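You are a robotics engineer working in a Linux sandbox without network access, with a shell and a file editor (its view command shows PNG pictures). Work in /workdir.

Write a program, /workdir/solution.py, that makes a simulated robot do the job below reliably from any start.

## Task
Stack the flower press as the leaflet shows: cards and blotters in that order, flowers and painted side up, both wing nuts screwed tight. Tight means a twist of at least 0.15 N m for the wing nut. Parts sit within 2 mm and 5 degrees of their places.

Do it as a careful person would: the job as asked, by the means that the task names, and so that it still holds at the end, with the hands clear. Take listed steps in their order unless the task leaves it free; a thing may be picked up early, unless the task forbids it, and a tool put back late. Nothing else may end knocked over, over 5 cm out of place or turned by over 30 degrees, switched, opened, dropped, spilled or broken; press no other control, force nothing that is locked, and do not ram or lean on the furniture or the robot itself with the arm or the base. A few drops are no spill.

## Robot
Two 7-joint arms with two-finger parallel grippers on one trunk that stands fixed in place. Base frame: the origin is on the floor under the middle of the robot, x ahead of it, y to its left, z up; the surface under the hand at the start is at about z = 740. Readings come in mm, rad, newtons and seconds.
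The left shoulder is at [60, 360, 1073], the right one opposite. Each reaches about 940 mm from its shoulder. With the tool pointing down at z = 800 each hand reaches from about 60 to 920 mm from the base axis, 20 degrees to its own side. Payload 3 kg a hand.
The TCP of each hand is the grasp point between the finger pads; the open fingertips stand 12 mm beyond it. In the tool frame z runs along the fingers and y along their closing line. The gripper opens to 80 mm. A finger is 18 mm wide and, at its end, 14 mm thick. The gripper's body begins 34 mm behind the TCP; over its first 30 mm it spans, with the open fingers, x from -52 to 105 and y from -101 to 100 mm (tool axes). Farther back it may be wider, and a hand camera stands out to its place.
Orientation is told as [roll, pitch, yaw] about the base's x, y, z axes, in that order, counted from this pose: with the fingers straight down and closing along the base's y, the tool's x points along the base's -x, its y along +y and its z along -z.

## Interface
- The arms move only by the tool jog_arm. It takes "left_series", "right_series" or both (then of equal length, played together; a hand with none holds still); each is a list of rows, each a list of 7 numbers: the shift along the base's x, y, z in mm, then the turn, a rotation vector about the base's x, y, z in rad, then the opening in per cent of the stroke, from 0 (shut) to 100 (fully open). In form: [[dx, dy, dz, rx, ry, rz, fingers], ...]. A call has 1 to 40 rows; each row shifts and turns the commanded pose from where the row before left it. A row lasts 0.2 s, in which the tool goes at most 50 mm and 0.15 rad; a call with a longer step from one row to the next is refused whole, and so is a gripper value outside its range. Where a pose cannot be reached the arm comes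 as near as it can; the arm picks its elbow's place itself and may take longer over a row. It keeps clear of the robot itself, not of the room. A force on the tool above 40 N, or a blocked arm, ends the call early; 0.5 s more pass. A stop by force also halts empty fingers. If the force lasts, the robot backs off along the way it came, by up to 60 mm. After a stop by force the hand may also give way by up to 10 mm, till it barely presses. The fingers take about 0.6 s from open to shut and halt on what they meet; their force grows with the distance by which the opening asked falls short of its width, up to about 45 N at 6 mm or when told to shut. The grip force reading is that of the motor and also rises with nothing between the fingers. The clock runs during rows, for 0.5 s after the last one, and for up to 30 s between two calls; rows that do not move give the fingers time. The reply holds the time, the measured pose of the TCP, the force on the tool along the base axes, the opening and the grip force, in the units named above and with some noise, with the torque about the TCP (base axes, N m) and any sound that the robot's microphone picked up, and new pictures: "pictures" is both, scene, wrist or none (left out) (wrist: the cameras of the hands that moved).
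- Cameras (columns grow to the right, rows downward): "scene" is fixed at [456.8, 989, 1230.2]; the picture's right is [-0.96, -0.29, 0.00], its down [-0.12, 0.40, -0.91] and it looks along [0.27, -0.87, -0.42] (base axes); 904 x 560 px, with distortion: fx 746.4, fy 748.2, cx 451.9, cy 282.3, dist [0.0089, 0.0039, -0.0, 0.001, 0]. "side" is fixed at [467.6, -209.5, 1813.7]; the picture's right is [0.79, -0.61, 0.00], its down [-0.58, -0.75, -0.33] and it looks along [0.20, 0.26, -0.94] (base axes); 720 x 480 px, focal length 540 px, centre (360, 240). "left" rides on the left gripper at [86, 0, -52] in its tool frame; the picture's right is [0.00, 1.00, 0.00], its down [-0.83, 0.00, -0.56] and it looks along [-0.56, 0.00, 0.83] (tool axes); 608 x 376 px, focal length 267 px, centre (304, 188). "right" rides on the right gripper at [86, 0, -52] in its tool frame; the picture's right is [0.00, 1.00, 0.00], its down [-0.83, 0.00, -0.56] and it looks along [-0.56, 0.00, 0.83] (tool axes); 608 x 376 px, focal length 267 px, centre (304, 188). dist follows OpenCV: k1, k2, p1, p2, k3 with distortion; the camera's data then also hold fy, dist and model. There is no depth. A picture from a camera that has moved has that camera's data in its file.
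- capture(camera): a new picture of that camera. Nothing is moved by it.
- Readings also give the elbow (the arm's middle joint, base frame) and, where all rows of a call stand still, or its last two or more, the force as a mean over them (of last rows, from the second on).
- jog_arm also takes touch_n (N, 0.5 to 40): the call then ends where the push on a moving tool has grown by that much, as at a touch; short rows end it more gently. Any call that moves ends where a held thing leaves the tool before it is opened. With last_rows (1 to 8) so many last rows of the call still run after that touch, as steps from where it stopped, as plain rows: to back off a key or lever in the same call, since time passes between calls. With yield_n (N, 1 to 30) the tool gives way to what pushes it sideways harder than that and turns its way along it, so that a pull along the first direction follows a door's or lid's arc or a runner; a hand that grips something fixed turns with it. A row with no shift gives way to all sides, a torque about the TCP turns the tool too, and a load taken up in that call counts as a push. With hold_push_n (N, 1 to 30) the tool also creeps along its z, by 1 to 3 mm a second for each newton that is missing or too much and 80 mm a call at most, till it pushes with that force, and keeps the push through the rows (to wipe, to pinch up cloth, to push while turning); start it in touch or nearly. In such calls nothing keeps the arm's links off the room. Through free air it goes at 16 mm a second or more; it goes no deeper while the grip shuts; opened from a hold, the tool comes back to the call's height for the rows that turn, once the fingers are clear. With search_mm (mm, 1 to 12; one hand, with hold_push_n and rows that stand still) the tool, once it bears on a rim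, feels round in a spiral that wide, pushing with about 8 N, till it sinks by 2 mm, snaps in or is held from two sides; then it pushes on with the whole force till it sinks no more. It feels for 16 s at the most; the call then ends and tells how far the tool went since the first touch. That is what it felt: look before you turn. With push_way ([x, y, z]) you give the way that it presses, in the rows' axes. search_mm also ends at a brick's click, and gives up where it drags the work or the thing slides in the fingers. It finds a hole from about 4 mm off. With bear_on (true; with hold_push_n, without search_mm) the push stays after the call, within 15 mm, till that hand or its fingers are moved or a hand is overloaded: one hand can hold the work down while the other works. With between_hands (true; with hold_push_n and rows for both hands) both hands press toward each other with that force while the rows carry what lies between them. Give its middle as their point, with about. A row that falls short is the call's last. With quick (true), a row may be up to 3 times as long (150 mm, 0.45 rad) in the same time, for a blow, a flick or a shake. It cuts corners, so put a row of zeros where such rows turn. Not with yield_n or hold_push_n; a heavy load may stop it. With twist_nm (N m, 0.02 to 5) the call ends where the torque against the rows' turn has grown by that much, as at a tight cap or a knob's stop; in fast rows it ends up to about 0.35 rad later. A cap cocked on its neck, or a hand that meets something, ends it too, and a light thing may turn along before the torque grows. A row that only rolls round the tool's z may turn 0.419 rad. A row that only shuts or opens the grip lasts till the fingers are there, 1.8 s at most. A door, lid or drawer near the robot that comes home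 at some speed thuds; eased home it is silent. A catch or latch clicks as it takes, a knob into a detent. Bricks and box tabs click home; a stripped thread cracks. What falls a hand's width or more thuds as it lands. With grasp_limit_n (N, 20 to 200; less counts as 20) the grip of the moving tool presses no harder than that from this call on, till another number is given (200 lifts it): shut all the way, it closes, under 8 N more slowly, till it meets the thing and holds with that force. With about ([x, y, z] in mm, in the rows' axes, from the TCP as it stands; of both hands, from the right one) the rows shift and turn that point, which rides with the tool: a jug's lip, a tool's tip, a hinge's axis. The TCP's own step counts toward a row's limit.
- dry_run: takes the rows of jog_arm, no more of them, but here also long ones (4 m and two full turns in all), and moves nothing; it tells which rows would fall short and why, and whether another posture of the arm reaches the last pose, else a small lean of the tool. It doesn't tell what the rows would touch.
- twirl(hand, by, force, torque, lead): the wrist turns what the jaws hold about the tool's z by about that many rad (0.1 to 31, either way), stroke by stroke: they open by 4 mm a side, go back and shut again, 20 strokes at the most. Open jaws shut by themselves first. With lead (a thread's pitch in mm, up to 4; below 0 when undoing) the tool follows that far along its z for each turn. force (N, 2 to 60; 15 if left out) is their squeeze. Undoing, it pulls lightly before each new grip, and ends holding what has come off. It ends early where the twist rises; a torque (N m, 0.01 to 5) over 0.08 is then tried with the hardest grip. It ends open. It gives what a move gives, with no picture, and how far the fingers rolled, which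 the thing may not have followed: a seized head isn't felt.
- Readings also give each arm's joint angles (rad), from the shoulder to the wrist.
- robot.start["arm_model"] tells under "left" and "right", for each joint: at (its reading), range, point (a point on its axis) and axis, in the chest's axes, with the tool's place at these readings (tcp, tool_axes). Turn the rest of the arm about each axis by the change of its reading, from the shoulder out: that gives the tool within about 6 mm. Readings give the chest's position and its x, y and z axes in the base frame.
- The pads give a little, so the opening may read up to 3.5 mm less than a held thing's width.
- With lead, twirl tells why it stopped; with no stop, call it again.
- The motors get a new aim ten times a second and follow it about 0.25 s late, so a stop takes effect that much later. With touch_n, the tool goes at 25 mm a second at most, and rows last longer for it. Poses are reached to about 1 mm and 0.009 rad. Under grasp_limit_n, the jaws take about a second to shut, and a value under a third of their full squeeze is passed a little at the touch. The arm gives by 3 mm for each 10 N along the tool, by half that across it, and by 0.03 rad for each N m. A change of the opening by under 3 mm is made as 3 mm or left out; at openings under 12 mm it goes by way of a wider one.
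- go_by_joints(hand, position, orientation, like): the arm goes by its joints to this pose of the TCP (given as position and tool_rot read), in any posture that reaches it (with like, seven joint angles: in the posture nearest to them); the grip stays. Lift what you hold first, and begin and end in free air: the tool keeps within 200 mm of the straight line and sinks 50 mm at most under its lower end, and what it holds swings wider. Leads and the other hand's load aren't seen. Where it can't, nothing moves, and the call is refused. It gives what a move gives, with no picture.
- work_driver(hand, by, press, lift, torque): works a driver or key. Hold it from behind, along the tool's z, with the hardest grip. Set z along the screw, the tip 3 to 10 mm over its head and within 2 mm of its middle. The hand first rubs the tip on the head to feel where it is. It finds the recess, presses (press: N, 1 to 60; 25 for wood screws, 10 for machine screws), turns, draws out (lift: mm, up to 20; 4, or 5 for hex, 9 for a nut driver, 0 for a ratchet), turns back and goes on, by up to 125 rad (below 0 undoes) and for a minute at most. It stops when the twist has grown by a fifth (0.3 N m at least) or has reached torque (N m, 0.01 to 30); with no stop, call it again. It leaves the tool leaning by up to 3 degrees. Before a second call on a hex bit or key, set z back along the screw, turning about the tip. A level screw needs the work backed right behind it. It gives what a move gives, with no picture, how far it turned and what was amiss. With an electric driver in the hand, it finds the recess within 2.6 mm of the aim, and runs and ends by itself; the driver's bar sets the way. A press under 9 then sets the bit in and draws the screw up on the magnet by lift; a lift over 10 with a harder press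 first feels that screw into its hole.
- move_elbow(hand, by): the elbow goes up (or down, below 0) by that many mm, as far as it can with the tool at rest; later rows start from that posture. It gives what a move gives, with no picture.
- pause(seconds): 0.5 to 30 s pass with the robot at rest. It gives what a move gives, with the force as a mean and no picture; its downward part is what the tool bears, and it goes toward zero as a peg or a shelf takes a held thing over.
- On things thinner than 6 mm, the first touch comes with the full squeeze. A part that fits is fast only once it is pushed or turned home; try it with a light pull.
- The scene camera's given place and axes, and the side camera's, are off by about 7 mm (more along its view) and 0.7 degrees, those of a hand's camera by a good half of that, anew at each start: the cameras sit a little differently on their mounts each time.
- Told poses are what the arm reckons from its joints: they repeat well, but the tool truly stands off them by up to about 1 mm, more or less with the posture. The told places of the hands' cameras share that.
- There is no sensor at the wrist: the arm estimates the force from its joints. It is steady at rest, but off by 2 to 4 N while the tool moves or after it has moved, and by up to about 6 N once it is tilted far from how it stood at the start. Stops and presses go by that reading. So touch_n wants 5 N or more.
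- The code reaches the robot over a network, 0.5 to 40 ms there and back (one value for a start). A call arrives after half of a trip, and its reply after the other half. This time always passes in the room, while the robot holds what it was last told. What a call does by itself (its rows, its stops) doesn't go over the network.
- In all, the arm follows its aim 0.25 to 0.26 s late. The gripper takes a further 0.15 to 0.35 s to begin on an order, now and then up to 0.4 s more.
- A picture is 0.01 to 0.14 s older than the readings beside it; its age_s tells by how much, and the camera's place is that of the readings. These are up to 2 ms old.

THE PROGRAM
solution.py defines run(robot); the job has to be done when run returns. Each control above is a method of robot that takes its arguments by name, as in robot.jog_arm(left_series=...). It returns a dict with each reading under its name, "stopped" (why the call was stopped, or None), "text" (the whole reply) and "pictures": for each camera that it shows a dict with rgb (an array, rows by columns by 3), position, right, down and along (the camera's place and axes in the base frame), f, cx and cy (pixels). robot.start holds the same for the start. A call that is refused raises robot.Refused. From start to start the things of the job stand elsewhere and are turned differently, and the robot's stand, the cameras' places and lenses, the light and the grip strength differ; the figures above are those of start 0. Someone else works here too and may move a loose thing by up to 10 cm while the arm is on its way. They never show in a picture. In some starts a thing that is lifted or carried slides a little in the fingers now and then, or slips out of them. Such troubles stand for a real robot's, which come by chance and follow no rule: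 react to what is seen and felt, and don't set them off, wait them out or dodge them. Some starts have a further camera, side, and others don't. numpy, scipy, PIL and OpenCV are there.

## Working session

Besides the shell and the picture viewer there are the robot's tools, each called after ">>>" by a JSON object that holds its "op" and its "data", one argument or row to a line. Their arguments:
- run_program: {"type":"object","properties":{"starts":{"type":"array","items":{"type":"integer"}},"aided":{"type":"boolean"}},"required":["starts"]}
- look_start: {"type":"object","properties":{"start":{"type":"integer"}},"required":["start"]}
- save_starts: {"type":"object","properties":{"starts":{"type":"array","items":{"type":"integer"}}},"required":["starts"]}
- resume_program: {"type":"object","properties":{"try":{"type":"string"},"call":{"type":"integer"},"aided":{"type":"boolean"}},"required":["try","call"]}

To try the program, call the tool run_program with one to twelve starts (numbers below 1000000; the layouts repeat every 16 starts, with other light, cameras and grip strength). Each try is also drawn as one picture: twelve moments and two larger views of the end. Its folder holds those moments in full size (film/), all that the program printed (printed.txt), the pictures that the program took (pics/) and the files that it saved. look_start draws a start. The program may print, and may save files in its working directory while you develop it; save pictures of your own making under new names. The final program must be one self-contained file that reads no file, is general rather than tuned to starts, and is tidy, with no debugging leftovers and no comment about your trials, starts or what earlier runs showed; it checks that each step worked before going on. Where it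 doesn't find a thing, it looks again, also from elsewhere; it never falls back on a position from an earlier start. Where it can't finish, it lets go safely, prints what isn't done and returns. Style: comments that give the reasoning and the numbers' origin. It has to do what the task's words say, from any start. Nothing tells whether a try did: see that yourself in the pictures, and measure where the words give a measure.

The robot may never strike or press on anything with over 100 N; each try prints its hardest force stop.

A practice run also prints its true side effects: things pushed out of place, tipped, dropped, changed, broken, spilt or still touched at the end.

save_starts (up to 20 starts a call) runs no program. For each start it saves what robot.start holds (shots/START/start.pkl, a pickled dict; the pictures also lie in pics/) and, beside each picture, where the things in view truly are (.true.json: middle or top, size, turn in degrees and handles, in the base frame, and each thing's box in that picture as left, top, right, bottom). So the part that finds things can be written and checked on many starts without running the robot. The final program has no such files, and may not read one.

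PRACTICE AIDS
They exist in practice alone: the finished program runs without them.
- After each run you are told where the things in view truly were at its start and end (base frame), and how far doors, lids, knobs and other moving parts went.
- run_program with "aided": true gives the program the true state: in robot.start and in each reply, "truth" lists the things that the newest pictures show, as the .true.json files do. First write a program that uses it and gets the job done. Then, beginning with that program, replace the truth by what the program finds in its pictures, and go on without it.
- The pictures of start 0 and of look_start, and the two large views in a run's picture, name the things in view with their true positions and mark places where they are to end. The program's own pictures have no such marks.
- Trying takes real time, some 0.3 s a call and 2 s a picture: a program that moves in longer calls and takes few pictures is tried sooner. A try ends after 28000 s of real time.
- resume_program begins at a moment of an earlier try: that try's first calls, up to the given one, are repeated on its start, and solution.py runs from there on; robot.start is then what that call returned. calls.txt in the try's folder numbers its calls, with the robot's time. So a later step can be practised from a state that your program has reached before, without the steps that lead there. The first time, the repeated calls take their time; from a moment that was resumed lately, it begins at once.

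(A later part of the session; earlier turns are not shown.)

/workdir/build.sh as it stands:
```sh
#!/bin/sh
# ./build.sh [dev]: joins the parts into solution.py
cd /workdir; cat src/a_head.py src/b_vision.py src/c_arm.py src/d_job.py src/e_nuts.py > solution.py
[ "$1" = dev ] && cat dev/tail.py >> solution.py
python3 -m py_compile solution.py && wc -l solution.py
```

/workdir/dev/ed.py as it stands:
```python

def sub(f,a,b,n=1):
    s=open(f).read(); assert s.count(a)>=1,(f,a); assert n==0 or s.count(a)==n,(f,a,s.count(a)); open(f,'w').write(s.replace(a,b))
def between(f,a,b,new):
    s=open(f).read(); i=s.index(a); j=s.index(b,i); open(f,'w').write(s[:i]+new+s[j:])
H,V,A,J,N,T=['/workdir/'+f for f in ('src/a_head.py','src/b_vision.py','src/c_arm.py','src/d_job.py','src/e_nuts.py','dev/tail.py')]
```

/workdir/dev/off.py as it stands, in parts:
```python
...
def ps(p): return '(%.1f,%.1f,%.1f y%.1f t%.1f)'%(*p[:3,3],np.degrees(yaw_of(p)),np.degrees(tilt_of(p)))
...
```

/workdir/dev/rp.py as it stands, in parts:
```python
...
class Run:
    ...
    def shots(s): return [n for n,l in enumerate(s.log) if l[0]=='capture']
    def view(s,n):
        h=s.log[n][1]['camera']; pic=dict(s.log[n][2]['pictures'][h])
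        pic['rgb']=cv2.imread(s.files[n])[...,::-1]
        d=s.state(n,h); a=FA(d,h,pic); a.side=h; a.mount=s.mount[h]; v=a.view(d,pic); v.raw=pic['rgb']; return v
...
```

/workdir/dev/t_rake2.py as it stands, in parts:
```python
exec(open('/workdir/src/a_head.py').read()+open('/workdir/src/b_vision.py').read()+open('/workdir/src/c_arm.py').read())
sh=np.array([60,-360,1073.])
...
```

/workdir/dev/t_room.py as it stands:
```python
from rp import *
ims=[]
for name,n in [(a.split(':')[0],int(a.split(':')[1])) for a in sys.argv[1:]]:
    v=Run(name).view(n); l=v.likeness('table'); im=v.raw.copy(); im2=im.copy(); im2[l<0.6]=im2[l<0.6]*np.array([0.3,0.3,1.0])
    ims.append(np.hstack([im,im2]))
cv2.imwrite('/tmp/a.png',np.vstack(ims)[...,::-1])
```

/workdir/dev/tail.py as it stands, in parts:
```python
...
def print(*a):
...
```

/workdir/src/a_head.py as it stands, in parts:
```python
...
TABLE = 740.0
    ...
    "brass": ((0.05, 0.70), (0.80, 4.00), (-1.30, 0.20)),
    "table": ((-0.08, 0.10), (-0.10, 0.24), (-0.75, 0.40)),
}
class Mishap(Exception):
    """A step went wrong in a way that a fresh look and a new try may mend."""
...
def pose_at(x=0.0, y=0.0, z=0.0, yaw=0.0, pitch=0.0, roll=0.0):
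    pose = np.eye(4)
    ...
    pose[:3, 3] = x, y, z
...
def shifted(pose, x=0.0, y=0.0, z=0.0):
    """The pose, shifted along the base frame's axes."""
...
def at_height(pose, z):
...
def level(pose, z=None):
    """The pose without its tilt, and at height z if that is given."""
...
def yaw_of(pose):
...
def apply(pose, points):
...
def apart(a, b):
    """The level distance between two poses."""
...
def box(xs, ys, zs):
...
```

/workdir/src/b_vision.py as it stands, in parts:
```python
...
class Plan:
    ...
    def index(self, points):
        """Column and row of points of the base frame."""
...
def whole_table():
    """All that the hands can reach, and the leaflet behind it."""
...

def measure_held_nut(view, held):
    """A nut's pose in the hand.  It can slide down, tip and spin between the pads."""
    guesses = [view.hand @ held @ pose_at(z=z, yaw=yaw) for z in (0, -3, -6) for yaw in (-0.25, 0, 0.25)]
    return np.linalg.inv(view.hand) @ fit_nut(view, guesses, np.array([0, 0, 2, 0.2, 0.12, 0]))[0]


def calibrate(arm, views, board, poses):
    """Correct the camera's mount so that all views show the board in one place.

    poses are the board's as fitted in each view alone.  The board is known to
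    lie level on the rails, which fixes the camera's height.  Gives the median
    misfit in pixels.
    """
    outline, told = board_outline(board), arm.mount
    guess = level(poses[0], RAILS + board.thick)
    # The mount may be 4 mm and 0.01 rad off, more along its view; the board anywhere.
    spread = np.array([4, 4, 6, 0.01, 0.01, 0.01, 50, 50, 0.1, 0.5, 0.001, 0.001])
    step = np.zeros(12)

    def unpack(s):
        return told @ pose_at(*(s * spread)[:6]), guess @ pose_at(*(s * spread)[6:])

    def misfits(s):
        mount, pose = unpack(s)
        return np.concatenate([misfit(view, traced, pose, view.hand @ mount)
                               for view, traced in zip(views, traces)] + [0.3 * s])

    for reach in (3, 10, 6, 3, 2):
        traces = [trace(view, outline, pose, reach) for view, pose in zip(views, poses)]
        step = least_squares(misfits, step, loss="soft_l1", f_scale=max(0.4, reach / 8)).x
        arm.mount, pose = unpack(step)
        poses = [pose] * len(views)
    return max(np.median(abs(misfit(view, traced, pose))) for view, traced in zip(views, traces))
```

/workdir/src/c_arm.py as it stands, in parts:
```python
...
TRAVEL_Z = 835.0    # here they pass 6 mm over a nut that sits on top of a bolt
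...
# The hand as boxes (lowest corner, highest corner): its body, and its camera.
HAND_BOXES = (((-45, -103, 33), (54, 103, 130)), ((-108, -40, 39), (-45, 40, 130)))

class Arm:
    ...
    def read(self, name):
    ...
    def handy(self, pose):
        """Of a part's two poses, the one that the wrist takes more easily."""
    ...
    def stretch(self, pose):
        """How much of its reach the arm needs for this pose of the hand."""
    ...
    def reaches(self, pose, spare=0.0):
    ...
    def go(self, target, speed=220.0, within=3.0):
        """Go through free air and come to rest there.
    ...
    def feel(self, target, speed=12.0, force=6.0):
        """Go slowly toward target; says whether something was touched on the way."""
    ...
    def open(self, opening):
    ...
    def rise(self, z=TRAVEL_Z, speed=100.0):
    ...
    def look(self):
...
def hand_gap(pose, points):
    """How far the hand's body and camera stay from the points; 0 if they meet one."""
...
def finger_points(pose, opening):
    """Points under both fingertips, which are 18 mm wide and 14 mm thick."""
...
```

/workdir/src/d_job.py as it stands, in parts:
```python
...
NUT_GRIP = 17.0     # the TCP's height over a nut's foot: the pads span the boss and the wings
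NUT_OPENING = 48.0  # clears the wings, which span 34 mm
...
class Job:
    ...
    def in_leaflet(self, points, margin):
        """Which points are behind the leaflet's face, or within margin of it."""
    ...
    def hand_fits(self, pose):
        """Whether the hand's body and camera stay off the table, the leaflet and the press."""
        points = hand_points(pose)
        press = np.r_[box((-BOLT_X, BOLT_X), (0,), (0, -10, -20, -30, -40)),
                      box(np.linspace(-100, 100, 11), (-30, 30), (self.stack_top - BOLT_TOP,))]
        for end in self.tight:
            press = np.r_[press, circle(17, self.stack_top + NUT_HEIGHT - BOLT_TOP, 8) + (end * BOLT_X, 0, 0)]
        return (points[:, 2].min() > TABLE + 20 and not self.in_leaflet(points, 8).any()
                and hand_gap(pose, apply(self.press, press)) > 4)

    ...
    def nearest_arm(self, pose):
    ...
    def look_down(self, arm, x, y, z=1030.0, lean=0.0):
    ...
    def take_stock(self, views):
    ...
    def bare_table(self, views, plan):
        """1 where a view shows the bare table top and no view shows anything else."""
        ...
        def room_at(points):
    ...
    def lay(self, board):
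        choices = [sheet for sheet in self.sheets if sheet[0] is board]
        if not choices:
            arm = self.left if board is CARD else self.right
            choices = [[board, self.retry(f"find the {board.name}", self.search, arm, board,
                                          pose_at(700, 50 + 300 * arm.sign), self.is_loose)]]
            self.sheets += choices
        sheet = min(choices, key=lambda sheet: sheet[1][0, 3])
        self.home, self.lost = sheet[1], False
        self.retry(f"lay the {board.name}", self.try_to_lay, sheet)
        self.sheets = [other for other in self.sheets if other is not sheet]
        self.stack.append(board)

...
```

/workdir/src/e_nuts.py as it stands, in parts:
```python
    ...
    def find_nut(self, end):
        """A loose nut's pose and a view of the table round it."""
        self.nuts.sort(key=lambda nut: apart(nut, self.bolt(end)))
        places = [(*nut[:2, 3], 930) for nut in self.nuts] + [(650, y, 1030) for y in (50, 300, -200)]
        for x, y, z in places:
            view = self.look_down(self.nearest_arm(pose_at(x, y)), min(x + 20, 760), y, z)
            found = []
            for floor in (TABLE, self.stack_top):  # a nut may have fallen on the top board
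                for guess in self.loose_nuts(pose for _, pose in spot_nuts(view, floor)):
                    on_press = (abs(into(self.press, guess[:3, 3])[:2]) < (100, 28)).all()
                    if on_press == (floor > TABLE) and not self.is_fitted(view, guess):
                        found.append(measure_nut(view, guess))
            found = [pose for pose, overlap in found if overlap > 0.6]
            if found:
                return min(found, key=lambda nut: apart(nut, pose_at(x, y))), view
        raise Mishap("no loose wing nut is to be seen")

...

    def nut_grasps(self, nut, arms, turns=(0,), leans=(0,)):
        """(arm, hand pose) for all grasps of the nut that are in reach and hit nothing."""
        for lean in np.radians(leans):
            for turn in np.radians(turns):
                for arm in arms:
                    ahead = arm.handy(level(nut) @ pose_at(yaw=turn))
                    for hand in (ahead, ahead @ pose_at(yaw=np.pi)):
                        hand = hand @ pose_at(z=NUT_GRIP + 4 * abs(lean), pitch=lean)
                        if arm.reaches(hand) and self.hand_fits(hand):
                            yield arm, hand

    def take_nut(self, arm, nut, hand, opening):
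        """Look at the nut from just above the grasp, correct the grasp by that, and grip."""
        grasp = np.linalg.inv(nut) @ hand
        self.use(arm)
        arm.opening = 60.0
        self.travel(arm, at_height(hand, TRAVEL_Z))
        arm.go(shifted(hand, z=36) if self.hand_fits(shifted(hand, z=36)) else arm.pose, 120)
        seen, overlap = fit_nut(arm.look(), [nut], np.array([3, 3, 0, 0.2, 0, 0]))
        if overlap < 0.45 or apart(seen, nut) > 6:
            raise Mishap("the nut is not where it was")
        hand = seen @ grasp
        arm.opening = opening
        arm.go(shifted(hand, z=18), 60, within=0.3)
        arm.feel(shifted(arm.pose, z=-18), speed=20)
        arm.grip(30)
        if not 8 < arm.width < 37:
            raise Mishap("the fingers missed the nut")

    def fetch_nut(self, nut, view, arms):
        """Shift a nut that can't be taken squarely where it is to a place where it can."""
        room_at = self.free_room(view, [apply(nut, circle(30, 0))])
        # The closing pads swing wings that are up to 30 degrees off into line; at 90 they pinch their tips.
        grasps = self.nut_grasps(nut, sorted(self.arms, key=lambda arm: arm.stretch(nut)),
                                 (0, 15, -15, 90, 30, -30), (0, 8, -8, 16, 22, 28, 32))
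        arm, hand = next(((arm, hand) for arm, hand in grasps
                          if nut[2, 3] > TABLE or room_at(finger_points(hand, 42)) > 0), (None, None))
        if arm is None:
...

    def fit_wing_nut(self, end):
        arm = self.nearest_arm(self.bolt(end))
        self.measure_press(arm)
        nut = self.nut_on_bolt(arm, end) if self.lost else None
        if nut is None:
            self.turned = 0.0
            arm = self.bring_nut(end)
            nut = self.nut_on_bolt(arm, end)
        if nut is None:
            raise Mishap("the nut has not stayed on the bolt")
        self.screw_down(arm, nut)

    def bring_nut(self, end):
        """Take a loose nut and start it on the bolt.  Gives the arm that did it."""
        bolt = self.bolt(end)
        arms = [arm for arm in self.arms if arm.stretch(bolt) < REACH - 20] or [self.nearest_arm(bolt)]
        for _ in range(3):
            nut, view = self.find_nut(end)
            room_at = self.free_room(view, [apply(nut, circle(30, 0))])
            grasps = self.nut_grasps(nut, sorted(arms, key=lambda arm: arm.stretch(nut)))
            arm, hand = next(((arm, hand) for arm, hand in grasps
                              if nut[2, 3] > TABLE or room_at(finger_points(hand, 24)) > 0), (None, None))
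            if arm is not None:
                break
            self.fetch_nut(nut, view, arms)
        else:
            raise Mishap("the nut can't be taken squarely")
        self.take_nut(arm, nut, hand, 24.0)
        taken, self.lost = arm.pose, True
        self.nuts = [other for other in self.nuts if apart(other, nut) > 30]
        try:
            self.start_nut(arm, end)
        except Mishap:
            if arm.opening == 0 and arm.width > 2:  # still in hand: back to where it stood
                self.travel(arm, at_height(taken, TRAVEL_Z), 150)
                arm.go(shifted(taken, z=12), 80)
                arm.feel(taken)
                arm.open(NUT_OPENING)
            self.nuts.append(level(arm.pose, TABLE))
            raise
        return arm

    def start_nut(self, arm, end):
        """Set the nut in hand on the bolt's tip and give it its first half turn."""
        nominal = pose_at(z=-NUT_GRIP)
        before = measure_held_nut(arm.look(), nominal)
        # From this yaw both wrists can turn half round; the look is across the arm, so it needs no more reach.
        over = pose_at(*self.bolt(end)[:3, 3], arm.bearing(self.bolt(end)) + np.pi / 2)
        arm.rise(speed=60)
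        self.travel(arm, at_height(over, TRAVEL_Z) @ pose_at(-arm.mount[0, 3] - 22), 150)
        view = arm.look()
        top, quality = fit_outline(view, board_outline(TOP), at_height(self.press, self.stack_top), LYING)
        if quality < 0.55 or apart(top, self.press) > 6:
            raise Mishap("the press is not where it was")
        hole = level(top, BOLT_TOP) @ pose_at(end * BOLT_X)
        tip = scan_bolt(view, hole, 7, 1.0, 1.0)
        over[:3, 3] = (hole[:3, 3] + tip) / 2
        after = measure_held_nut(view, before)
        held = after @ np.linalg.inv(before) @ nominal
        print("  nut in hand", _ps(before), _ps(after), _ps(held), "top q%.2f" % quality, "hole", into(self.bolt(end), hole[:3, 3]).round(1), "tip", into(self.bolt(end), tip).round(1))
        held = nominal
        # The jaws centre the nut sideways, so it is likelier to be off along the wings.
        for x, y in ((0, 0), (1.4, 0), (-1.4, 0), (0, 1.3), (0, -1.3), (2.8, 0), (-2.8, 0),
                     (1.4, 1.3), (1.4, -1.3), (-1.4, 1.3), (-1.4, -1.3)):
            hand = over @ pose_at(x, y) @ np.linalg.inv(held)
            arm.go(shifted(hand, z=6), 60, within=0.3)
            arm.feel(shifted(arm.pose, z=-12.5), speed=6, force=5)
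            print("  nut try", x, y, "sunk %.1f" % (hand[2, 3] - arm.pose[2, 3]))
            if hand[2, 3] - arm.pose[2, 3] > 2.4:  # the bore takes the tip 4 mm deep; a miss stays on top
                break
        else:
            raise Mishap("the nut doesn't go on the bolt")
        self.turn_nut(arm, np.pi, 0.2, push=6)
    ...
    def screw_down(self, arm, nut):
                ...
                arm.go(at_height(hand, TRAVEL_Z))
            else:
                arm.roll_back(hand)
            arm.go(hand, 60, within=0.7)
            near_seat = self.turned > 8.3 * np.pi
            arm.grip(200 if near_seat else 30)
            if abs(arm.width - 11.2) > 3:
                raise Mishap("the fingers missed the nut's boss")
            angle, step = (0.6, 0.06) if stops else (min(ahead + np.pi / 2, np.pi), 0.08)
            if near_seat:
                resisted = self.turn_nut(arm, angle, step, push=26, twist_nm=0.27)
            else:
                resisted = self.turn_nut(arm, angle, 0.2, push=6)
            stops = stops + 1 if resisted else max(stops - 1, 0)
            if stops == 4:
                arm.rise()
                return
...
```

```bash
cd /workdir && cat > /tmp/e.py <<'EOF'
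exec(open('/workdir/dev/ed.py').read())
sub(H,'"table": ((-0.08, 0.10), (-0.10, 0.24), (-0.75, 0.40)),','"table": ((-0.08, 0.10), (-0.10, 0.40), (-1.30, 0.40)),')
sub(A,'HAND_BOXES = (((-45, -103, 33), (54, 103, 130))','HAND_BOXES = (((-45, -103, 34), (54, 103, 130))')
sub(J,'''return (points[:, 2].min() > TABLE + 20 and not self.in_leaflet(points, 8).any()
                and hand_gap(pose, apply(self.press, press)) > 4)''','''return (points[:, 2].min() > TABLE + 10 and not self.in_leaflet(points, 8).any()
                and hand_gap(pose, apply(self.press, press)) > 3)''')
sub(J,'''pose_at(700, 50 + 300 * arm.sign), self.is_loose)]]''','''pose_at(700, 50 + 300 * arm.sign))]]''')
EOF
python3 /tmp/e.py; ./build.sh dev; cd dev; grep -n "STEP\|measure_nut" ../runs/017_start19/trace.txt | head -20; python3 - <<'EOF'
from rp import *
for n in ('017_start19','017_start21','017_start23','017_start4','015_start12','015_start5'):
    r=Run(n); print(n,r.shots()[:22])
EOF
```

```text
1605 solution.py
43:[233 t394] measure_nut (692.7,39.3,740.0 y97.1 t0.0) q0.82
47:[257 t433] measure_nut (727.0,134.1,791.9 y64.7 t0.0) q0.86
64:[366 t648] measure_nut (530.0,158.8,740.0 y96.9 t0.0) q0.78
68:[390 t685] measure_nut (628.5,255.8,791.9 y82.3 t0.0) q0.88
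017_start19 [3, 4, 7, 9, 12, 14, 16, 19, 21, 24, 26, 28, 31, 33, 35, 37, 39, 50, 52, 54, 56, 65]
017_start21 [3, 4, 7, 9, 12, 14, 16, 19, 21, 24, 26, 29, 31, 33, 35, 37, 39, 46, 52, 57, 60, 62]
017_start23 [3, 4, 7, 9, 12, 14, 16, 19, 21, 24, 26, 29, 31, 33, 35, 46, 48, 50, 52, 58, 64, 66]
017_start4 [3, 4, 7, 9, 12, 14, 16, 19, 21, 24, 26, 29, 31, 33, 35, 37, 46, 48, 50, 61, 63, 65]
015_start12 [3, 4, 7, 9, 12, 14, 17, 19, 22, 24, 27, 29, 31, 33, 45, 47, 49, 51, 57, 63, 68, 71]
015_start5 [3, 4, 7, 9, 12, 14, 16, 19, 21, 24, 26, 29, 31, 33, 35, 37, 39, 45, 51, 53, 59, 61]
```

```bash
cd /workdir/dev && python3 t_room.py 017_start19:233 017_start19:366 015_start12:3 015_start12:4 017_start4:33
```

```text
(no output)
```

View /tmp/a.png

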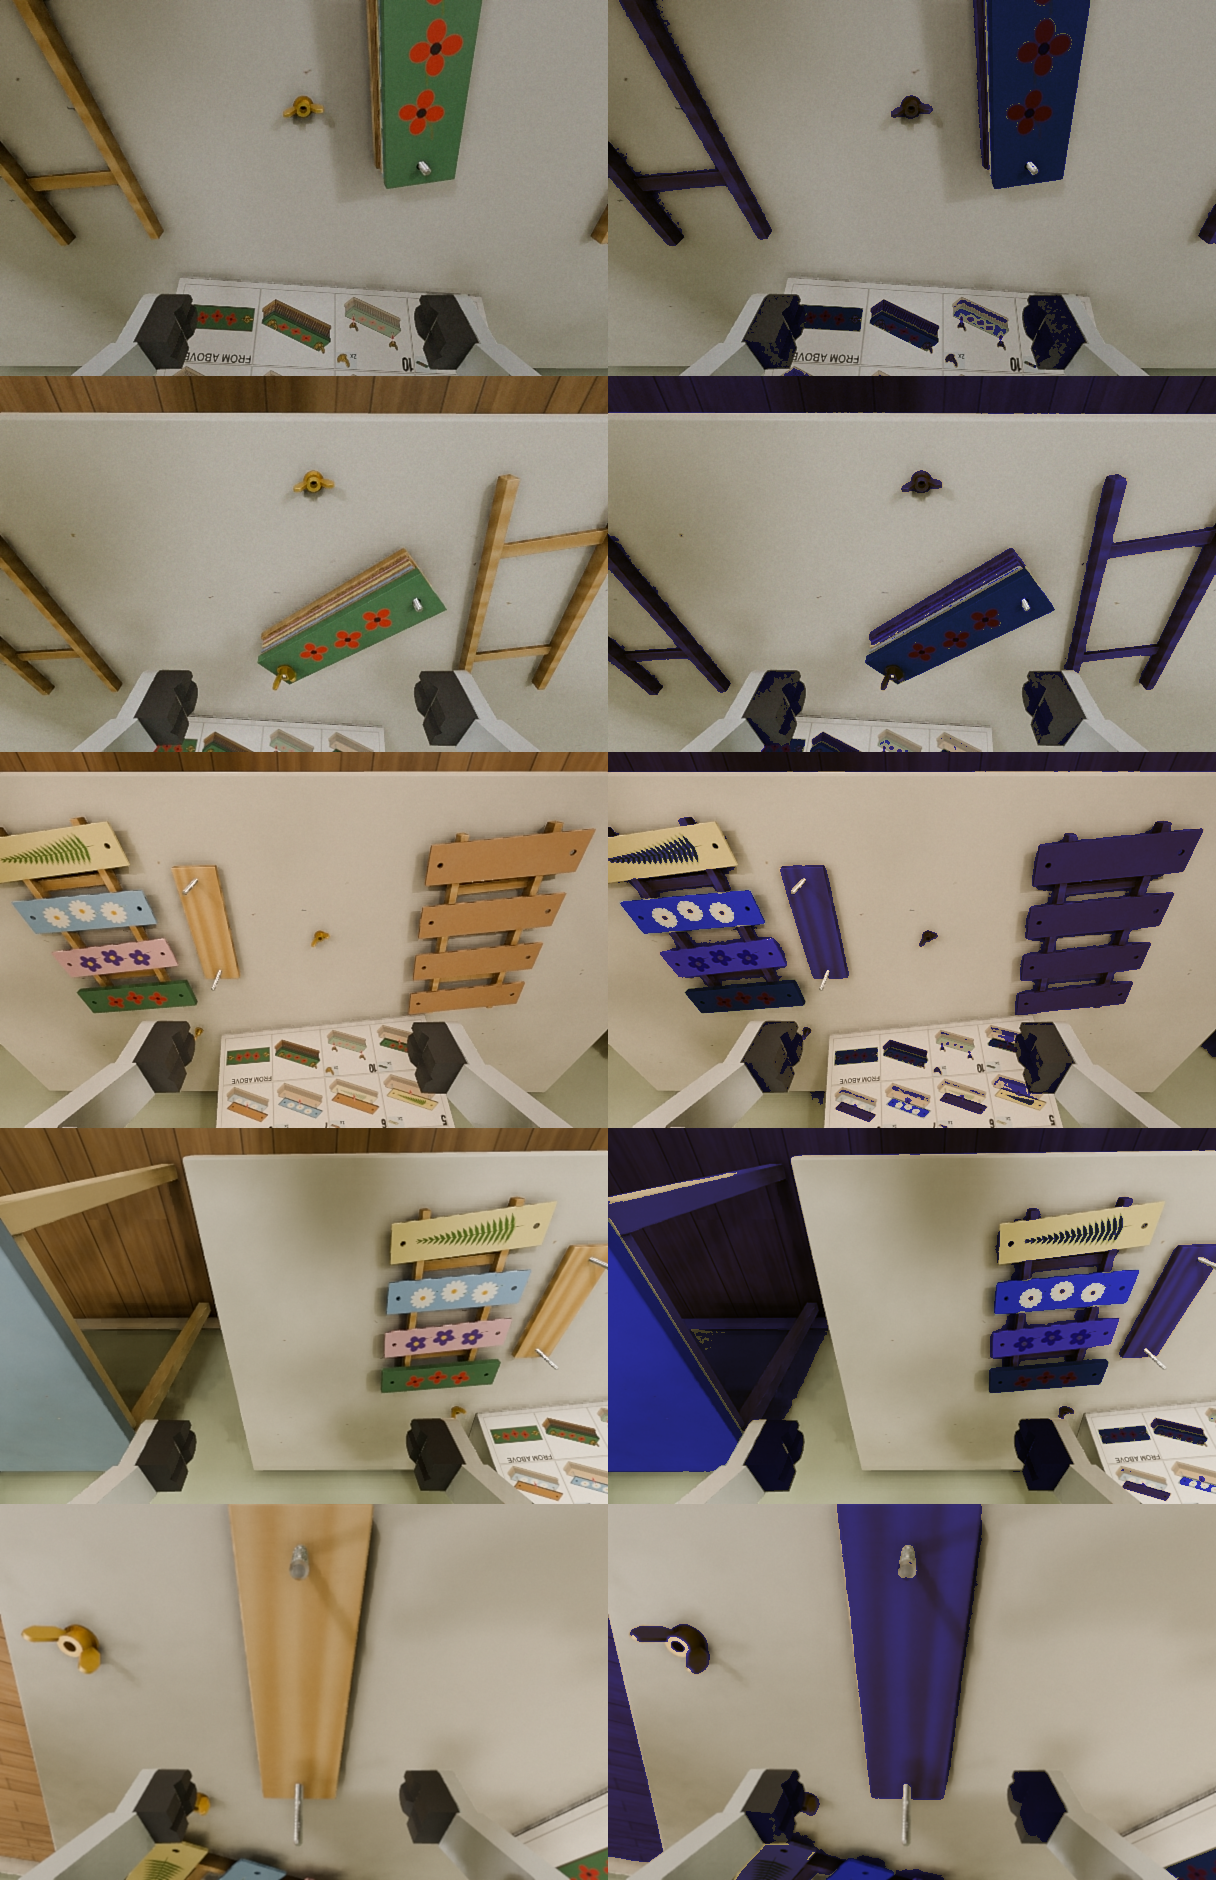

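```bash
cd /workdir/dev && cat off.py | head -50; cat t_stock.py; ls ../shots
```

```text
# offline helpers: the vision part with a stand-in for the arm
import pickle,json,glob,sys,time
exec(open('/workdir/src/a_head.py').read()+open('/workdir/src/b_vision.py').read())
np.set_printoptions(precision=2,suppress=True,linewidth=170)
def hand_pose(d,h): 
    r,p,y=d[h+'_tool_rot']; return pose_at(*d[h+'_position'],y,p,r)
def told(pic):
    e=np.eye(4); e[:3,:3]=Rotation.from_matrix(np.array([pic['right'],pic['down'],pic['along']]).T).as_matrix(); e[:3,3]=pic['position']; return e
class FA:
    def __init__(s,d,h,pic): s.h=h; s.set(d); s.mount=np.linalg.inv(s.pose)@told(pic)
    def set(s,d): s.pose=hand_pose(d,s.h); s.width=d[s.h+'_grip_width']
    def view(s,d,pic): s.set(d); return View(s,pic)
def truth(r):
    T=r['truth']; return T['things'] if isinstance(T,dict) else T
def ps(p): return '(%.1f,%.1f,%.1f y%.1f t%.1f)'%(*p[:3,3],np.degrees(yaw_of(p)),np.degrees(tilt_of(p)))
def draw(view,outline,pose,im=None,col=(0,255,255)):
    im=view.rgb.astype('u1').copy() if im is None else im
    rows=outline(into(pose,view.eye[:3,3]))
    for u,v in view.project(apply(pose,rows[:,:3])):
        if 0<=u<607 and 0<=v<375: im[int(round(v)),int(round(u))]=col
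    return im
import sys,pickle; sys.path.insert(0,'/workdir')
exec(open('/workdir/solution.py').read().split('# ---- development harness')[0])
import time
def ps(p): return '(%.0f,%.0f y%.0f)'%(*p[:2,3],np.degrees(yaw_of(p)))
for run in('008_start0','008_start1','008_start6','008_start8'):
    L=[l for l in pickle.load(open(f'/workdir/runs/{run}/log.pkl','rb')) if l[0]=='over']
    class R: start={**L[0][3],'pictures':{l[1]:l[2]['pictures'][l[1]] for l in L}}
    j=Job(R); t=time.time(); vs=[View(a,R.start['pictures'][a.side]) for a in j.arms]; j.take_stock(vs)
    print(run,'%.1fs'%(time.time()-t),'press',ps(j.press),'leaf',j.leaflet is not None and ps(j.leaflet),[(b.name[:4],ps(p)) for b,p in j.sheets],[ps(n) for n in j.nuts])
    if j.leaflet is not None:
        t=time.time(); j.press=shifted(j.press,60,0); ra=j.free_room(vs[0],[apply(j.press,box((-114,114),(-42,42),(0,))),apply(shifted(j.press,-60),box((-114,114),(-42,42),(0,)))]); s=j.choose_site(ra); print('  site',s is not None and ps(s),'%.1fs'%(time.time()-t))
0
1
10
1004
11
12
13
14
15
16
17
18
19
2
20
2005
21
22
23
24
25
26
27
28
29
3
30
31
4
5
50012
6
7
777777
8
9
```

```bash
cd /workdir/dev && cat > t_table.py <<'EOF'
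from rp import *
exec(open('/workdir/src/c_arm.py').read()+open('/workdir/src/d_job.py').read()+open('/workdir/src/e_nuts.py').read())
ims=[]
for name in sys.argv[1:]:
    r=Run(name); vs=[r.view(n) for n in r.shots()[:2]]+[r.view(r.shots()[12])]
    j=Job.__new__(Job); j.leaflet=None; j.take_stock(vs)
    plan=whole_table(); im=plan.of(vs[0],vs[0].rgb[...,1],TABLE,0); im=np.maximum(im,plan.of(vs[1],vs[1].rgb[...,1],TABLE,0)); im=np.dstack([im]*3).astype('u1').copy()
    im[...,2]=np.where(j.bare_table(vs,plan)>0,255,0)
    cv2.polylines(im,[np.int32(plan.index(j.table[:,0]))],True,(255,0,0),1); ims.append(im)
    print(name,len(j.sheets),ps(j.press))
while len(ims)%3: ims.append(ims[0]*0)
cv2.imwrite('/tmp/a.png',np.vstack([np.hstack(ims[i:i+3]) for i in range(0,len(ims),3)])[...,::-1])
EOF
python3 t_table.py 015_start0 015_start12 015_start3 015_start5 015_start7 017_start19 017_start21 017_start23 017_start4
```

```text
015_start0 8 (625.0,139.0,797.0 y111.0 t0.0)
015_start12 8 (631.0,175.0,797.0 y3.0 t0.0)
015_start3 8 (679.0,151.0,797.0 y12.0 t0.0)
015_start5 8 (628.0,145.0,797.0 y84.0 t0.0)
015_start7 8 (607.0,223.0,797.0 y6.0 t0.0)
017_start19 8 (676.0,151.0,797.0 y12.0 t0.0)
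017_start21 8 (628.0,148.0,797.0 y84.0 t0.0)
017_start23 8 (604.0,223.0,797.0 y6.0 t0.0)
017_start4 8 (703.0,133.0,797.0 y111.0 t0.0)
```

View /tmp/a.png

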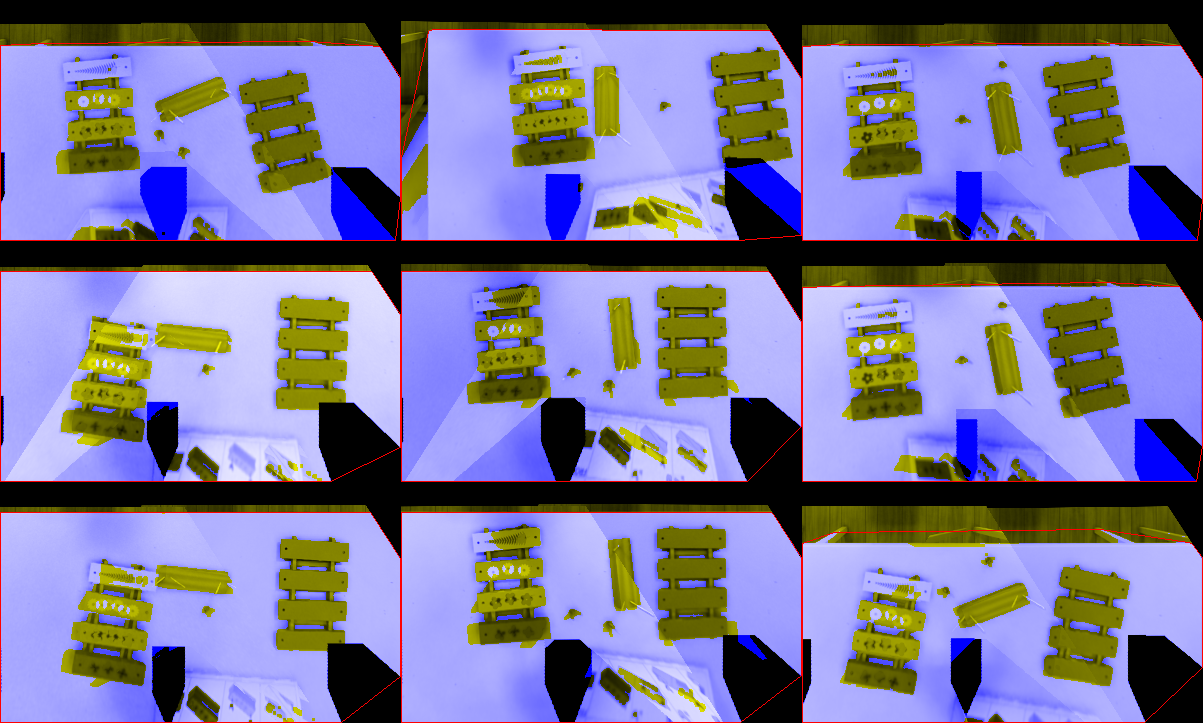

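```bash
cd /workdir && cat > /tmp/e.py <<'EOF'
exec(open('/workdir/dev/ed.py').read())
sub(N,'''places = [(*nut[:2, 3], 930) for nut in self.nuts] + [(650, y, 1030) for y in (50, 300, -200)]
        for x, y, z in places:
            view = self.look_down(self.nearest_arm(pose_at(x, y)), min(x + 20, 760), y, z)''',
'''places = [(*nut[:2, 3], 945) for nut in self.nuts] + [(650, y, 1030) for y in (50, 300, -200)]
        for x, y, z in places:
            view = self.look_down(self.nearest_arm(pose_at(x, y)), min(x - 10, 760), y, z)''')
between(N,'    def nut_grasps(','    def take_nut(','''    def nut_grasps(self, nut, arms, turns=(0,), leans=(0,)):
        """(arm, hand pose) for all grasps of the nut that are in reach and hit nothing."""
        for lean in np.radians(leans):
            for turn in np.radians(turns):
                for arm in sorted(arms, key=lambda arm: arm.stretch(nut)):
                    ahead = arm.handy(level(nut) @ pose_at(yaw=turn))
                    for hand in (ahead, ahead @ pose_at(yaw=np.pi)):
                        # A leaning hand takes the nut nearer the fingertips, which keeps those off the table.
                        hand = hand @ pose_at(10 * np.sin(lean), z=NUT_GRIP + 2 * abs(lean), pitch=lean)
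                        if arm.reaches(hand, spare=-12 * abs(lean)) and self.hand_fits(hand):
                            yield arm, hand

    def free_grasp(self, nut, room_at, opening, *choices):
        """The first of the nut's grasps that leaves room for the open fingers, or (None, None)."""
        return next(((arm, hand) for arm, hand in self.nut_grasps(nut, *choices)
                     if nut[2, 3] > TABLE or room_at(finger_points(hand, opening)) > 0), (None, None))

''')
between(N,'    def fetch_nut(','    def fit_wing_nut(','''    def fetch_nut(self, nut, room_at, arms):
        """Shift a nut that can't be taken squarely where it is to a place where one of arms can."""
        # The closing pads swing wings that are a little off into line, and else pinch their tips.
        arm, hand = self.free_grasp(nut, room_at, 42, self.arms, (0, 15, -15, 90, 30, -30, 75, -75, 45, -45, 60, -60),
                                    (0, 8, -8, 16, 22, 28, 32, 36))
        if arm is None:
            raise Mishap("there is no room to take the nut")
        self.take_nut(arm, nut, hand, 42.0)
        hand = arm.pose
        wings = yaw_of(nut) if arm.width > 22 else yaw_of(hand)

        def fits(shift):
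            place, there = pose_at(*nut[:3, 3] + shift, wings), shifted(hand, *shift)
            return (room_at(place[None, :3, 3]) > 38 and arm.reaches(there) and self.hand_fits(there)
                    and all(any(self.nut_grasps(shifted(place, x, y) @ pose_at(yaw=yaw), arms))
                            for x, y, yaw in box((-10, 10), (-10, 10), (-0.4, 0.4))))

        steps = np.arange(-300, 301, 15.0)
        shift = next(filter(fits, sorted(box(steps, steps, (TABLE - nut[2, 3],)), key=np.linalg.norm)), None)
        if shift is None:
            raise Mishap("there is no free place for the nut")
        # Where nothing is in the way it skims the table, so that a slip leaves it standing.
        way = np.linspace(0, shift, 20)
        skim = room_at(nut[:3, 3] + way) > 25 and all(self.hand_fits(shifted(hand, *step)) for step in way)
        high, there = hand[2, 3] + 5 if skim else TRAVEL_Z, shifted(hand, *shift)
        arm.go(at_height(hand, high), 60)
        arm.go(at_height(there, high), 80)
        arm.go(shifted(there, z=5), 60)
        arm.feel(there, speed=8)
        arm.open(NUT_OPENING)
        arm.rise()
        self.nuts = [other for other in self.nuts if apart(other, nut) > 30] + [shifted(nut, *shift)]

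''')
sub(N,'''            grasps = self.nut_grasps(nut, sorted(arms, key=lambda arm: arm.stretch(nut)))
            arm, hand = next(((arm, hand) for arm, hand in grasps
                              if nut[2, 3] > TABLE or room_at(finger_points(hand, 24)) > 0), (None, None))
            if arm is not None:
                break
            self.fetch_nut(nut, view, arms)''','''            arm, hand = self.free_grasp(nut, room_at, 24, arms)
            if arm is not None:
                break
            self.fetch_nut(nut, room_at, arms)''')
sub(N,'''        nominal = pose_at(z=-NUT_GRIP)
        before = measure_held_nut(arm.look(), nominal)
''','')
between(N,'        after = measure_held_nut(','        # The jaws centre the nut','')
sub(N,'hand = over @ pose_at(x, y) @ np.linalg.inv(held)','hand = over @ pose_at(x, y, NUT_GRIP)')
between(V,'def measure_held_nut(','def calibrate(','')
sub(N,'(0.6, 0.06) if stops','(0.5, 0.06) if stops')
EOF
python3 /tmp/e.py; ./build.sh dev
```

```text
1597 solution.py
```

>>> {"op": "run_program", "data": {
  "starts": [12,8,15,14],
  "aided": true
}}

```text
start 12: the program ran to its end; ended at 369 s after 214 calls; force stops 0; side effects: none; picture: runs/020_start12/film.png
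truly, at the start (base frame, mm): press base middle [637.0, 174.0, 768.0], turned -178.0 degrees; press card middle [524.0, 579.0, 756.0], turned -84.0 degrees; pansy blotter middle [689.0, 10.0, 755.0], turned -82.0 degrees; press card middle [609.0, 590.0, 756.0], turned -83.0 degrees; fern blotter middle [518.0, -9.0, 755.0], turned -83.0 degrees; press card middle [695.0, 601.0, 756.0], turned -82.0 degrees; daisy blotter middle [604.0, 0.0, 755.0], turned -85.0 degrees; press card middle [780.0, 612.0, 756.0], turned -81.0 degrees; top board middle [775.0, 20.0, 759.0], turned -84.0 degrees; wing nut middle [652.0, 345.0, 750.0], turned -54.0 degrees; wing nut middle [893.0, 97.0, 750.0], turned -33.0 degrees; drying rest middle [647.0, 5.0, 747.0], turned -84.0 degrees
truly, at the end (base frame, mm): press base middle [607.0, 164.0, 768.0], turned -178.0 degrees; press card middle [607.0, 164.0, 754.0], turned 1.0 degrees; pansy blotter middle [662.0, 8.0, 755.0], turned -83.0 degrees; press card middle [609.0, 590.0, 756.0], turned -83.0 degrees; fern blotter middle [518.0, -9.0, 755.0], turned -83.0 degrees; press card middle [695.0, 601.0, 756.0], turned -82.0 degrees; daisy blotter middle [601.0, 0.0, 755.0], turned -84.0 degrees; press card middle [780.0, 612.0, 756.0], turned -81.0 degrees; top board middle [775.0, 20.0, 759.0], turned -84.0 degrees; wing nut middle [652.0, 345.0, 750.0], turned -54.0 degrees; wing nut middle [893.0, 97.0, 750.0], turned -33.0 degrees; drying rest middle [652.0, 596.0, 747.0], turned -83.0 degrees
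Trying again to lay the card: it hangs askew in the fingers.
Trying again to lay the pansy blotter: it can't be measured in the hand.
Trying again to lay the pansy blotter: it can't be measured in the hand.
Trying again to lay the pansy blotter: it can't be measured in the hand.
Trying again to lay the pansy blotter: the fingers missed the pansy blotter.
Trying again to lay the pansy blotter: it can't be measured in the hand.
Trying again to lay the pansy blotter: the fingers missed the pansy blotter.
Trying again to lay the pansy blotter: the fingers missed the pansy blotter.
Stopped: could not lay the pansy blotter.  Not done: pansy blotter, card, fern blotter, card, daisy blotter, card, top board, wing nut, wing nut.
END t=369 calls=215

start 8: the program ran to its end; ended at 938 s after 547 calls; force stops 0; side effects: none; picture: runs/020_start8/film.png
truly, at the start (base frame, mm): press base middle [605.0, 64.0, 768.0], turned -104.0 degrees; press card middle [565.0, 361.0, 756.0], turned -76.0 degrees; pansy blotter middle [677.0, -192.0, 755.0], turned -79.0 degrees; press card middle [647.0, 384.0, 756.0], turned -75.0 degrees; fern blotter middle [507.0, -220.0, 755.0], turned -80.0 degrees; press card middle [730.0, 408.0, 756.0], turned -74.0 degrees; daisy blotter middle [592.0, -206.0, 755.0], turned -82.0 degrees; press card middle [813.0, 431.0, 756.0], turned -73.0 degrees; top board middle [761.0, -178.0, 759.0], turned -81.0 degrees; wing nut middle [821.0, 149.0, 750.0], turned 150.0 degrees; wing nut middle [614.0, 221.0, 750.0], turned -68.0 degrees; drying rest middle [634.0, -199.0, 747.0], turned -81.0 degrees; drying rest middle [689.0, 396.0, 747.0], turned -74.0 degrees
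truly, at the end (base frame, mm): press base middle [610.0, 65.0, 768.0], turned -100.0 degrees; press card middle [609.0, 65.0, 754.0], turned -100.0 degrees; pansy blotter middle [609.0, 65.0, 757.0], turned -99.0 degrees; press card middle [610.0, 65.0, 761.0], turned -100.0 degrees; fern blotter middle [610.0, 65.0, 764.0], turned -100.0 degrees; press card middle [610.0, 64.0, 768.0], turned -100.0 degrees; daisy blotter middle [609.0, 65.0, 771.0], turned -100.0 degrees; press card middle [609.0, 65.0, 775.0], turned -100.0 degrees; top board middle [609.0, 65.0, 782.0], turned -100.0 degrees; wing nut middle [596.0, -16.0, 797.0], turned -165.0 degrees; wing nut middle [624.0, 145.0, 797.0], turned 43.0 degrees; drying rest middle [689.0, 396.0, 747.0], turned -74.0 degrees; drying rest middle [634.0, -199.0, 747.0], turned -81.0 degrees
The press is stacked and both wing nuts are tight.
END t=938 calls=548

start 15: the program ran to its end; ended at 966 s after 555 calls; force stops 0; side effects: none; picture: runs/020_start15/film.png
truly, at the start (base frame, mm): press base middle [749.0, -27.0, 768.0], turned -2.0 degrees; press card middle [507.0, 256.0, 756.0], turned -92.0 degrees; pansy blotter middle [722.0, -259.0, 755.0], turned -80.0 degrees; press card middle [593.0, 254.0, 756.0], turned -91.0 degrees; fern blotter middle [552.0, -285.0, 755.0], turned -80.0 degrees; press card middle [679.0, 253.0, 756.0], turned -90.0 degrees; daisy blotter middle [637.0, -272.0, 755.0], turned -82.0 degrees; press card middle [765.0, 251.0, 756.0], turned -89.0 degrees; top board middle [807.0, -246.0, 759.0], turned -81.0 degrees; wing nut middle [836.0, 126.0, 750.0], turned 58.0 degrees; wing nut middle [581.0, 22.0, 750.0], turned 34.0 degrees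; drying rest middle [680.0, -266.0, 747.0], turned -81.0 degrees; drying rest middle [636.0, 253.0, 747.0], turned -91.0 degrees
truly, at the end (base frame, mm): press base middle [688.0, -47.0, 768.0], turned 7.0 degrees; press card middle [688.0, -48.0, 754.0], turned 6.0 degrees; pansy blotter middle [688.0, -47.0, 757.0], turned -174.0 degrees; press card middle [688.0, -48.0, 761.0], turned 6.0 degrees; fern blotter middle [688.0, -47.0, 764.0], turned -174.0 degrees; press card middle [689.0, -47.0, 768.0], turned 7.0 degrees; daisy blotter middle [689.0, -48.0, 771.0], turned -173.0 degrees; press card middle [688.0, -46.0, 775.0], turned 7.0 degrees; top board middle [688.0, -47.0, 782.0], turned -173.0 degrees; wing nut middle [837.0, 129.0, 750.0], turned 16.0 degrees; wing nut middle [607.0, -57.0, 797.0], turned -153.0 degrees; drying rest middle [636.0, 253.0, 747.0], turned -91.0 degrees; drying rest middle [680.0, -266.0, 747.0], turned -81.0 degrees
Trying again to lay the pansy blotter: it hangs askew in the fingers.
Trying again to screw a wing nut on: there is no free place for the nut.
Trying again to screw a wing nut on: there is no free place for the nut.
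Trying again to screw a wing nut on: there is no free place for the nut.
Trying again to screw a wing nut on: there is no free place for the nut.
Trying again to screw a wing nut on: there is no free place for the nut.
Trying again to screw a wing nut on: there is no free place for the nut.
Trying again to screw a wing nut on: there is no free place for the nut.
Stopped: could not screw a wing nut on.  Not done: wing nut.
END t=966 calls=556

start 14: the program ran to its end; ended at 944 s after 546 calls; force stops 0; side effects: none; picture: runs/020_start14/film.png
truly, at the start (base frame, mm): press base middle [562.0, 165.0, 768.0], turned -179.0 degrees; press card middle [507.0, 320.0, 756.0], turned -93.0 degrees; pansy blotter middle [673.0, -226.0, 755.0], turned -103.0 degrees; press card middle [593.0, 318.0, 756.0], turned -92.0 degrees; fern blotter middle [507.0, -183.0, 755.0], turned -103.0 degrees; press card middle [679.0, 316.0, 756.0], turned -91.0 degrees; daisy blotter middle [590.0, -204.0, 755.0], turned -105.0 degrees; press card middle [765.0, 315.0, 756.0], turned -90.0 degrees; top board middle [757.0, -247.0, 759.0], turned -104.0 degrees; wing nut middle [548.0, -16.0, 750.0], turned -92.0 degrees; wing nut middle [778.0, 97.0, 750.0], turned -70.0 degrees; drying rest middle [636.0, 317.0, 747.0], turned -91.0 degrees; drying rest middle [632.0, -215.0, 747.0], turned -104.0 degrees; leaflet middle [942.0, 54.0, 873.0], turned -91.0 degrees
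truly, at the end (base frame, mm): press base middle [561.0, 174.0, 768.0], turned -173.0 degrees; press card middle [561.0, 174.0, 754.0], turned 7.0 degrees; pansy blotter middle [561.0, 174.0, 757.0], turned 6.0 degrees; press card middle [561.0, 173.0, 761.0], turned 7.0 degrees; fern blotter middle [561.0, 175.0, 764.0], turned 7.0 degrees; press card middle [561.0, 175.0, 768.0], turned 7.0 degrees; daisy blotter middle [562.0, 174.0, 771.0], turned 6.0 degrees; press card middle [561.0, 174.0, 775.0], turned 6.0 degrees; top board middle [562.0, 174.0, 782.0], turned 6.0 degrees; wing nut middle [480.0, 164.0, 797.0], turned -48.0 degrees; wing nut middle [642.0, 184.0, 797.0], turned 41.0 degrees; drying rest middle [636.0, 317.0, 747.0], turned -91.0 degrees; drying rest middle [632.0, -215.0, 747.0], turned -104.0 degrees
Trying again to screw a wing nut on: the nut is not where it was.
The press is stacked and both wing nuts are tight.
END t=944 calls=547
```

```bash
cd /workdir && cat runs/020_start12/trace.txt | cut -c1-150 | head -70; cat dev/calls.py
```

```text
[14 t26] calibrate left 0.22 [-82.9   1.1  50.4]
[24 t42] calibrate right 0.54 [-95.5   5.   45.4]
[27 t50] survey press (631.0,181.0,797.0 y3.0 t0.0) leaflet (870.0,355.0,740.0 y10.0 t0.0) sheets 8 nuts [[888.0, 98.0], [649.0, 347.0]]
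[27 t50] STEP bring the base within reach
[29 t69] measure_stack left base (636.3,174.4,752.0 y1.8 t0.0)
[31 t70] measure_stack left base (636.4,174.3,752.0 y1.8 t0.0)
[33 t73] choose_site (606.4,164.3,797.0 y1.8 t0.0)
[35 t75] measure_stack left base (636.6,174.5,752.0 y1.8 t0.0)
[46 t91] measure_stack left base (606.6,164.3,752.0 y1.8 t0.0)
[48 t94] choose_site False
[48 t94] STEP lay the card
[50 t96] measure_stack left base (606.6,164.1,752.0 y1.9 t0.0)
[52 t99] measure_board card (523.3,579.2,757.2 y-83.9 t0.3)
[58 t111] measure_held (15.0,-0.1,-3.2 y0.1 t6.4) was (14.5,-0.1,-2.7 y-0.3 t0.5)
Trying again to lay the card: it hangs askew in the fingers.
[66 t125] measure_board card (519.7,577.3,757.3 y-86.6 t0.3)
[68 t128] measure_stack left base (606.6,164.2,752.0 y1.9 t0.0)
[70 t132] measure_board card (519.9,577.5,757.5 y-86.6 t0.3)
[76 t143] measure_held (14.4,-0.1,-2.9 y0.0 t0.7) was (14.3,0.0,-3.2 y0.1 t0.2)
[87 t156] measure_stack left card (606.6,164.1,756.0 y1.8 t0.0)
[87 t156] STEP lay the pansy blotter
[90 t163] measure_stack right card (602.6,165.9,756.0 y1.5 t0.0)
[92 t167] measure_board pansy blotter (686.5,6.7,757.2 y97.9 t1.1)
[99 t179] measure_held None was (1.8,0.0,-3.4 y0.2 t0.2)
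Trying again to lay the pansy blotter: it can't be measured in the hand.
[107 t192] measure_board pansy blotter (683.7,6.7,757.2 y96.9 t1.3)
[109 t196] measure_stack right card None
[113 t201] measure_stack right card (602.4,165.8,756.0 y1.6 t0.0)
[115 t205] measure_board pansy blotter (683.7,6.6,757.2 y97.0 t1.2)
[121 t216] measure_held None was (1.8,-0.0,-4.6 y0.2 t0.2)
Trying again to lay the pansy blotter: it can't be measured in the hand.
[129 t228] measure_board pansy blotter (680.8,6.6,757.5 y97.2 t1.1)
[131 t232] measure_stack right card None
[135 t236] measure_stack right card (602.8,165.9,756.0 y1.3 t0.0)
[137 t240] measure_board pansy blotter (680.9,6.6,757.1 y97.1 t1.2)
[143 t252] measure_held None was (1.5,0.0,-4.5 y0.3 t0.2)
Trying again to lay the pansy blotter: it can't be measured in the hand.
[151 t264] measure_board pansy blotter (678.6,7.1,757.0 y96.3 t1.1)
[153 t268] measure_stack right card None
[157 t273] measure_stack right card (602.9,165.8,756.0 y1.4 t0.0)
[159 t277] measure_board pansy blotter (678.4,7.3,757.4 y96.3 t1.3)
Trying again to lay the pansy blotter: the fingers missed the pansy blotter.
[166 t289] measure_board pansy blotter (678.0,7.2,757.1 y96.5 t1.1)
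[168 t292] measure_stack right card None
[172 t297] measure_stack right card (602.7,166.1,756.0 y1.5 t0.0)
[174 t301] measure_board pansy blotter (677.8,7.1,757.3 y96.4 t1.3)
[180 t312] measure_held None was (1.7,-0.0,-3.5 y-0.1 t0.3)
Trying again to lay the pansy blotter: it can't be measured in the hand.
[188 t324] measure_board pansy blotter (675.1,6.4,757.2 y96.7 t1.2)
[190 t327] measure_stack right card (602.7,165.9,756.0 y1.4 t0.0)
[192 t331] measure_board pansy blotter (675.3,6.4,757.1 y96.8 t1.2)
Trying again to lay the pansy blotter: the fingers missed the pansy blotter.
[199 t342] measure_board pansy blotter (677.3,6.7,757.3 y96.7 t1.2)
[201 t346] measure_stack right card None
[205 t351] measure_stack right card (602.6,166.0,756.0 y1.5 t0.0)
[207 t355] measure_board pansy blotter (677.5,6.5,757.1 y96.7 t1.2)
Trying again to lay the pansy blotter: the fingers missed the pansy blotter.
Stopped: could not lay the pansy blotter.  Not done: pansy blotter, card, fern blotter, card, daisy blotter, card, top board, wing nut, wing nut.
END t=369 calls=215
import pickle,sys,numpy as np
L=pickle.load(open('/workdir/runs/%s/log.pkl'%sys.argv[1],'rb'))
want=sys.argv[4:] 
for n in range(int(sys.argv[2]),min(int(sys.argv[3]),len(L))):
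    name,kw,r=L[n]; T=r.get('truth') or []; T=T['things'] if isinstance(T,dict) else T
    tr=[(t['centre'],t['yaw'],t['tilt']) for t in T if any(w in t['name'] for w in want)]
    if name!='jog_arm': print(n,name,tr); continue
    h='left' if 'left_series' in kw else 'right'; s=np.array(kw[h+'_series'])
    print(n,h[0],len(s),s[:,:6].sum(0).round(1)[[0,1,2,5]].tolist(),int(s[-1,6]),[v for k,v in kw.items() if 'series' not in k],r[h+'_position'],r[h+'_tool_rot'][2],'F',r[h+'_contact_force'],'tw',r[h+'_wrist_torque'][2],'w',r[h+'_grip_width'],(r['stopped'] or '')[:18],str(tr).replace('.0','')[1:-1])
```

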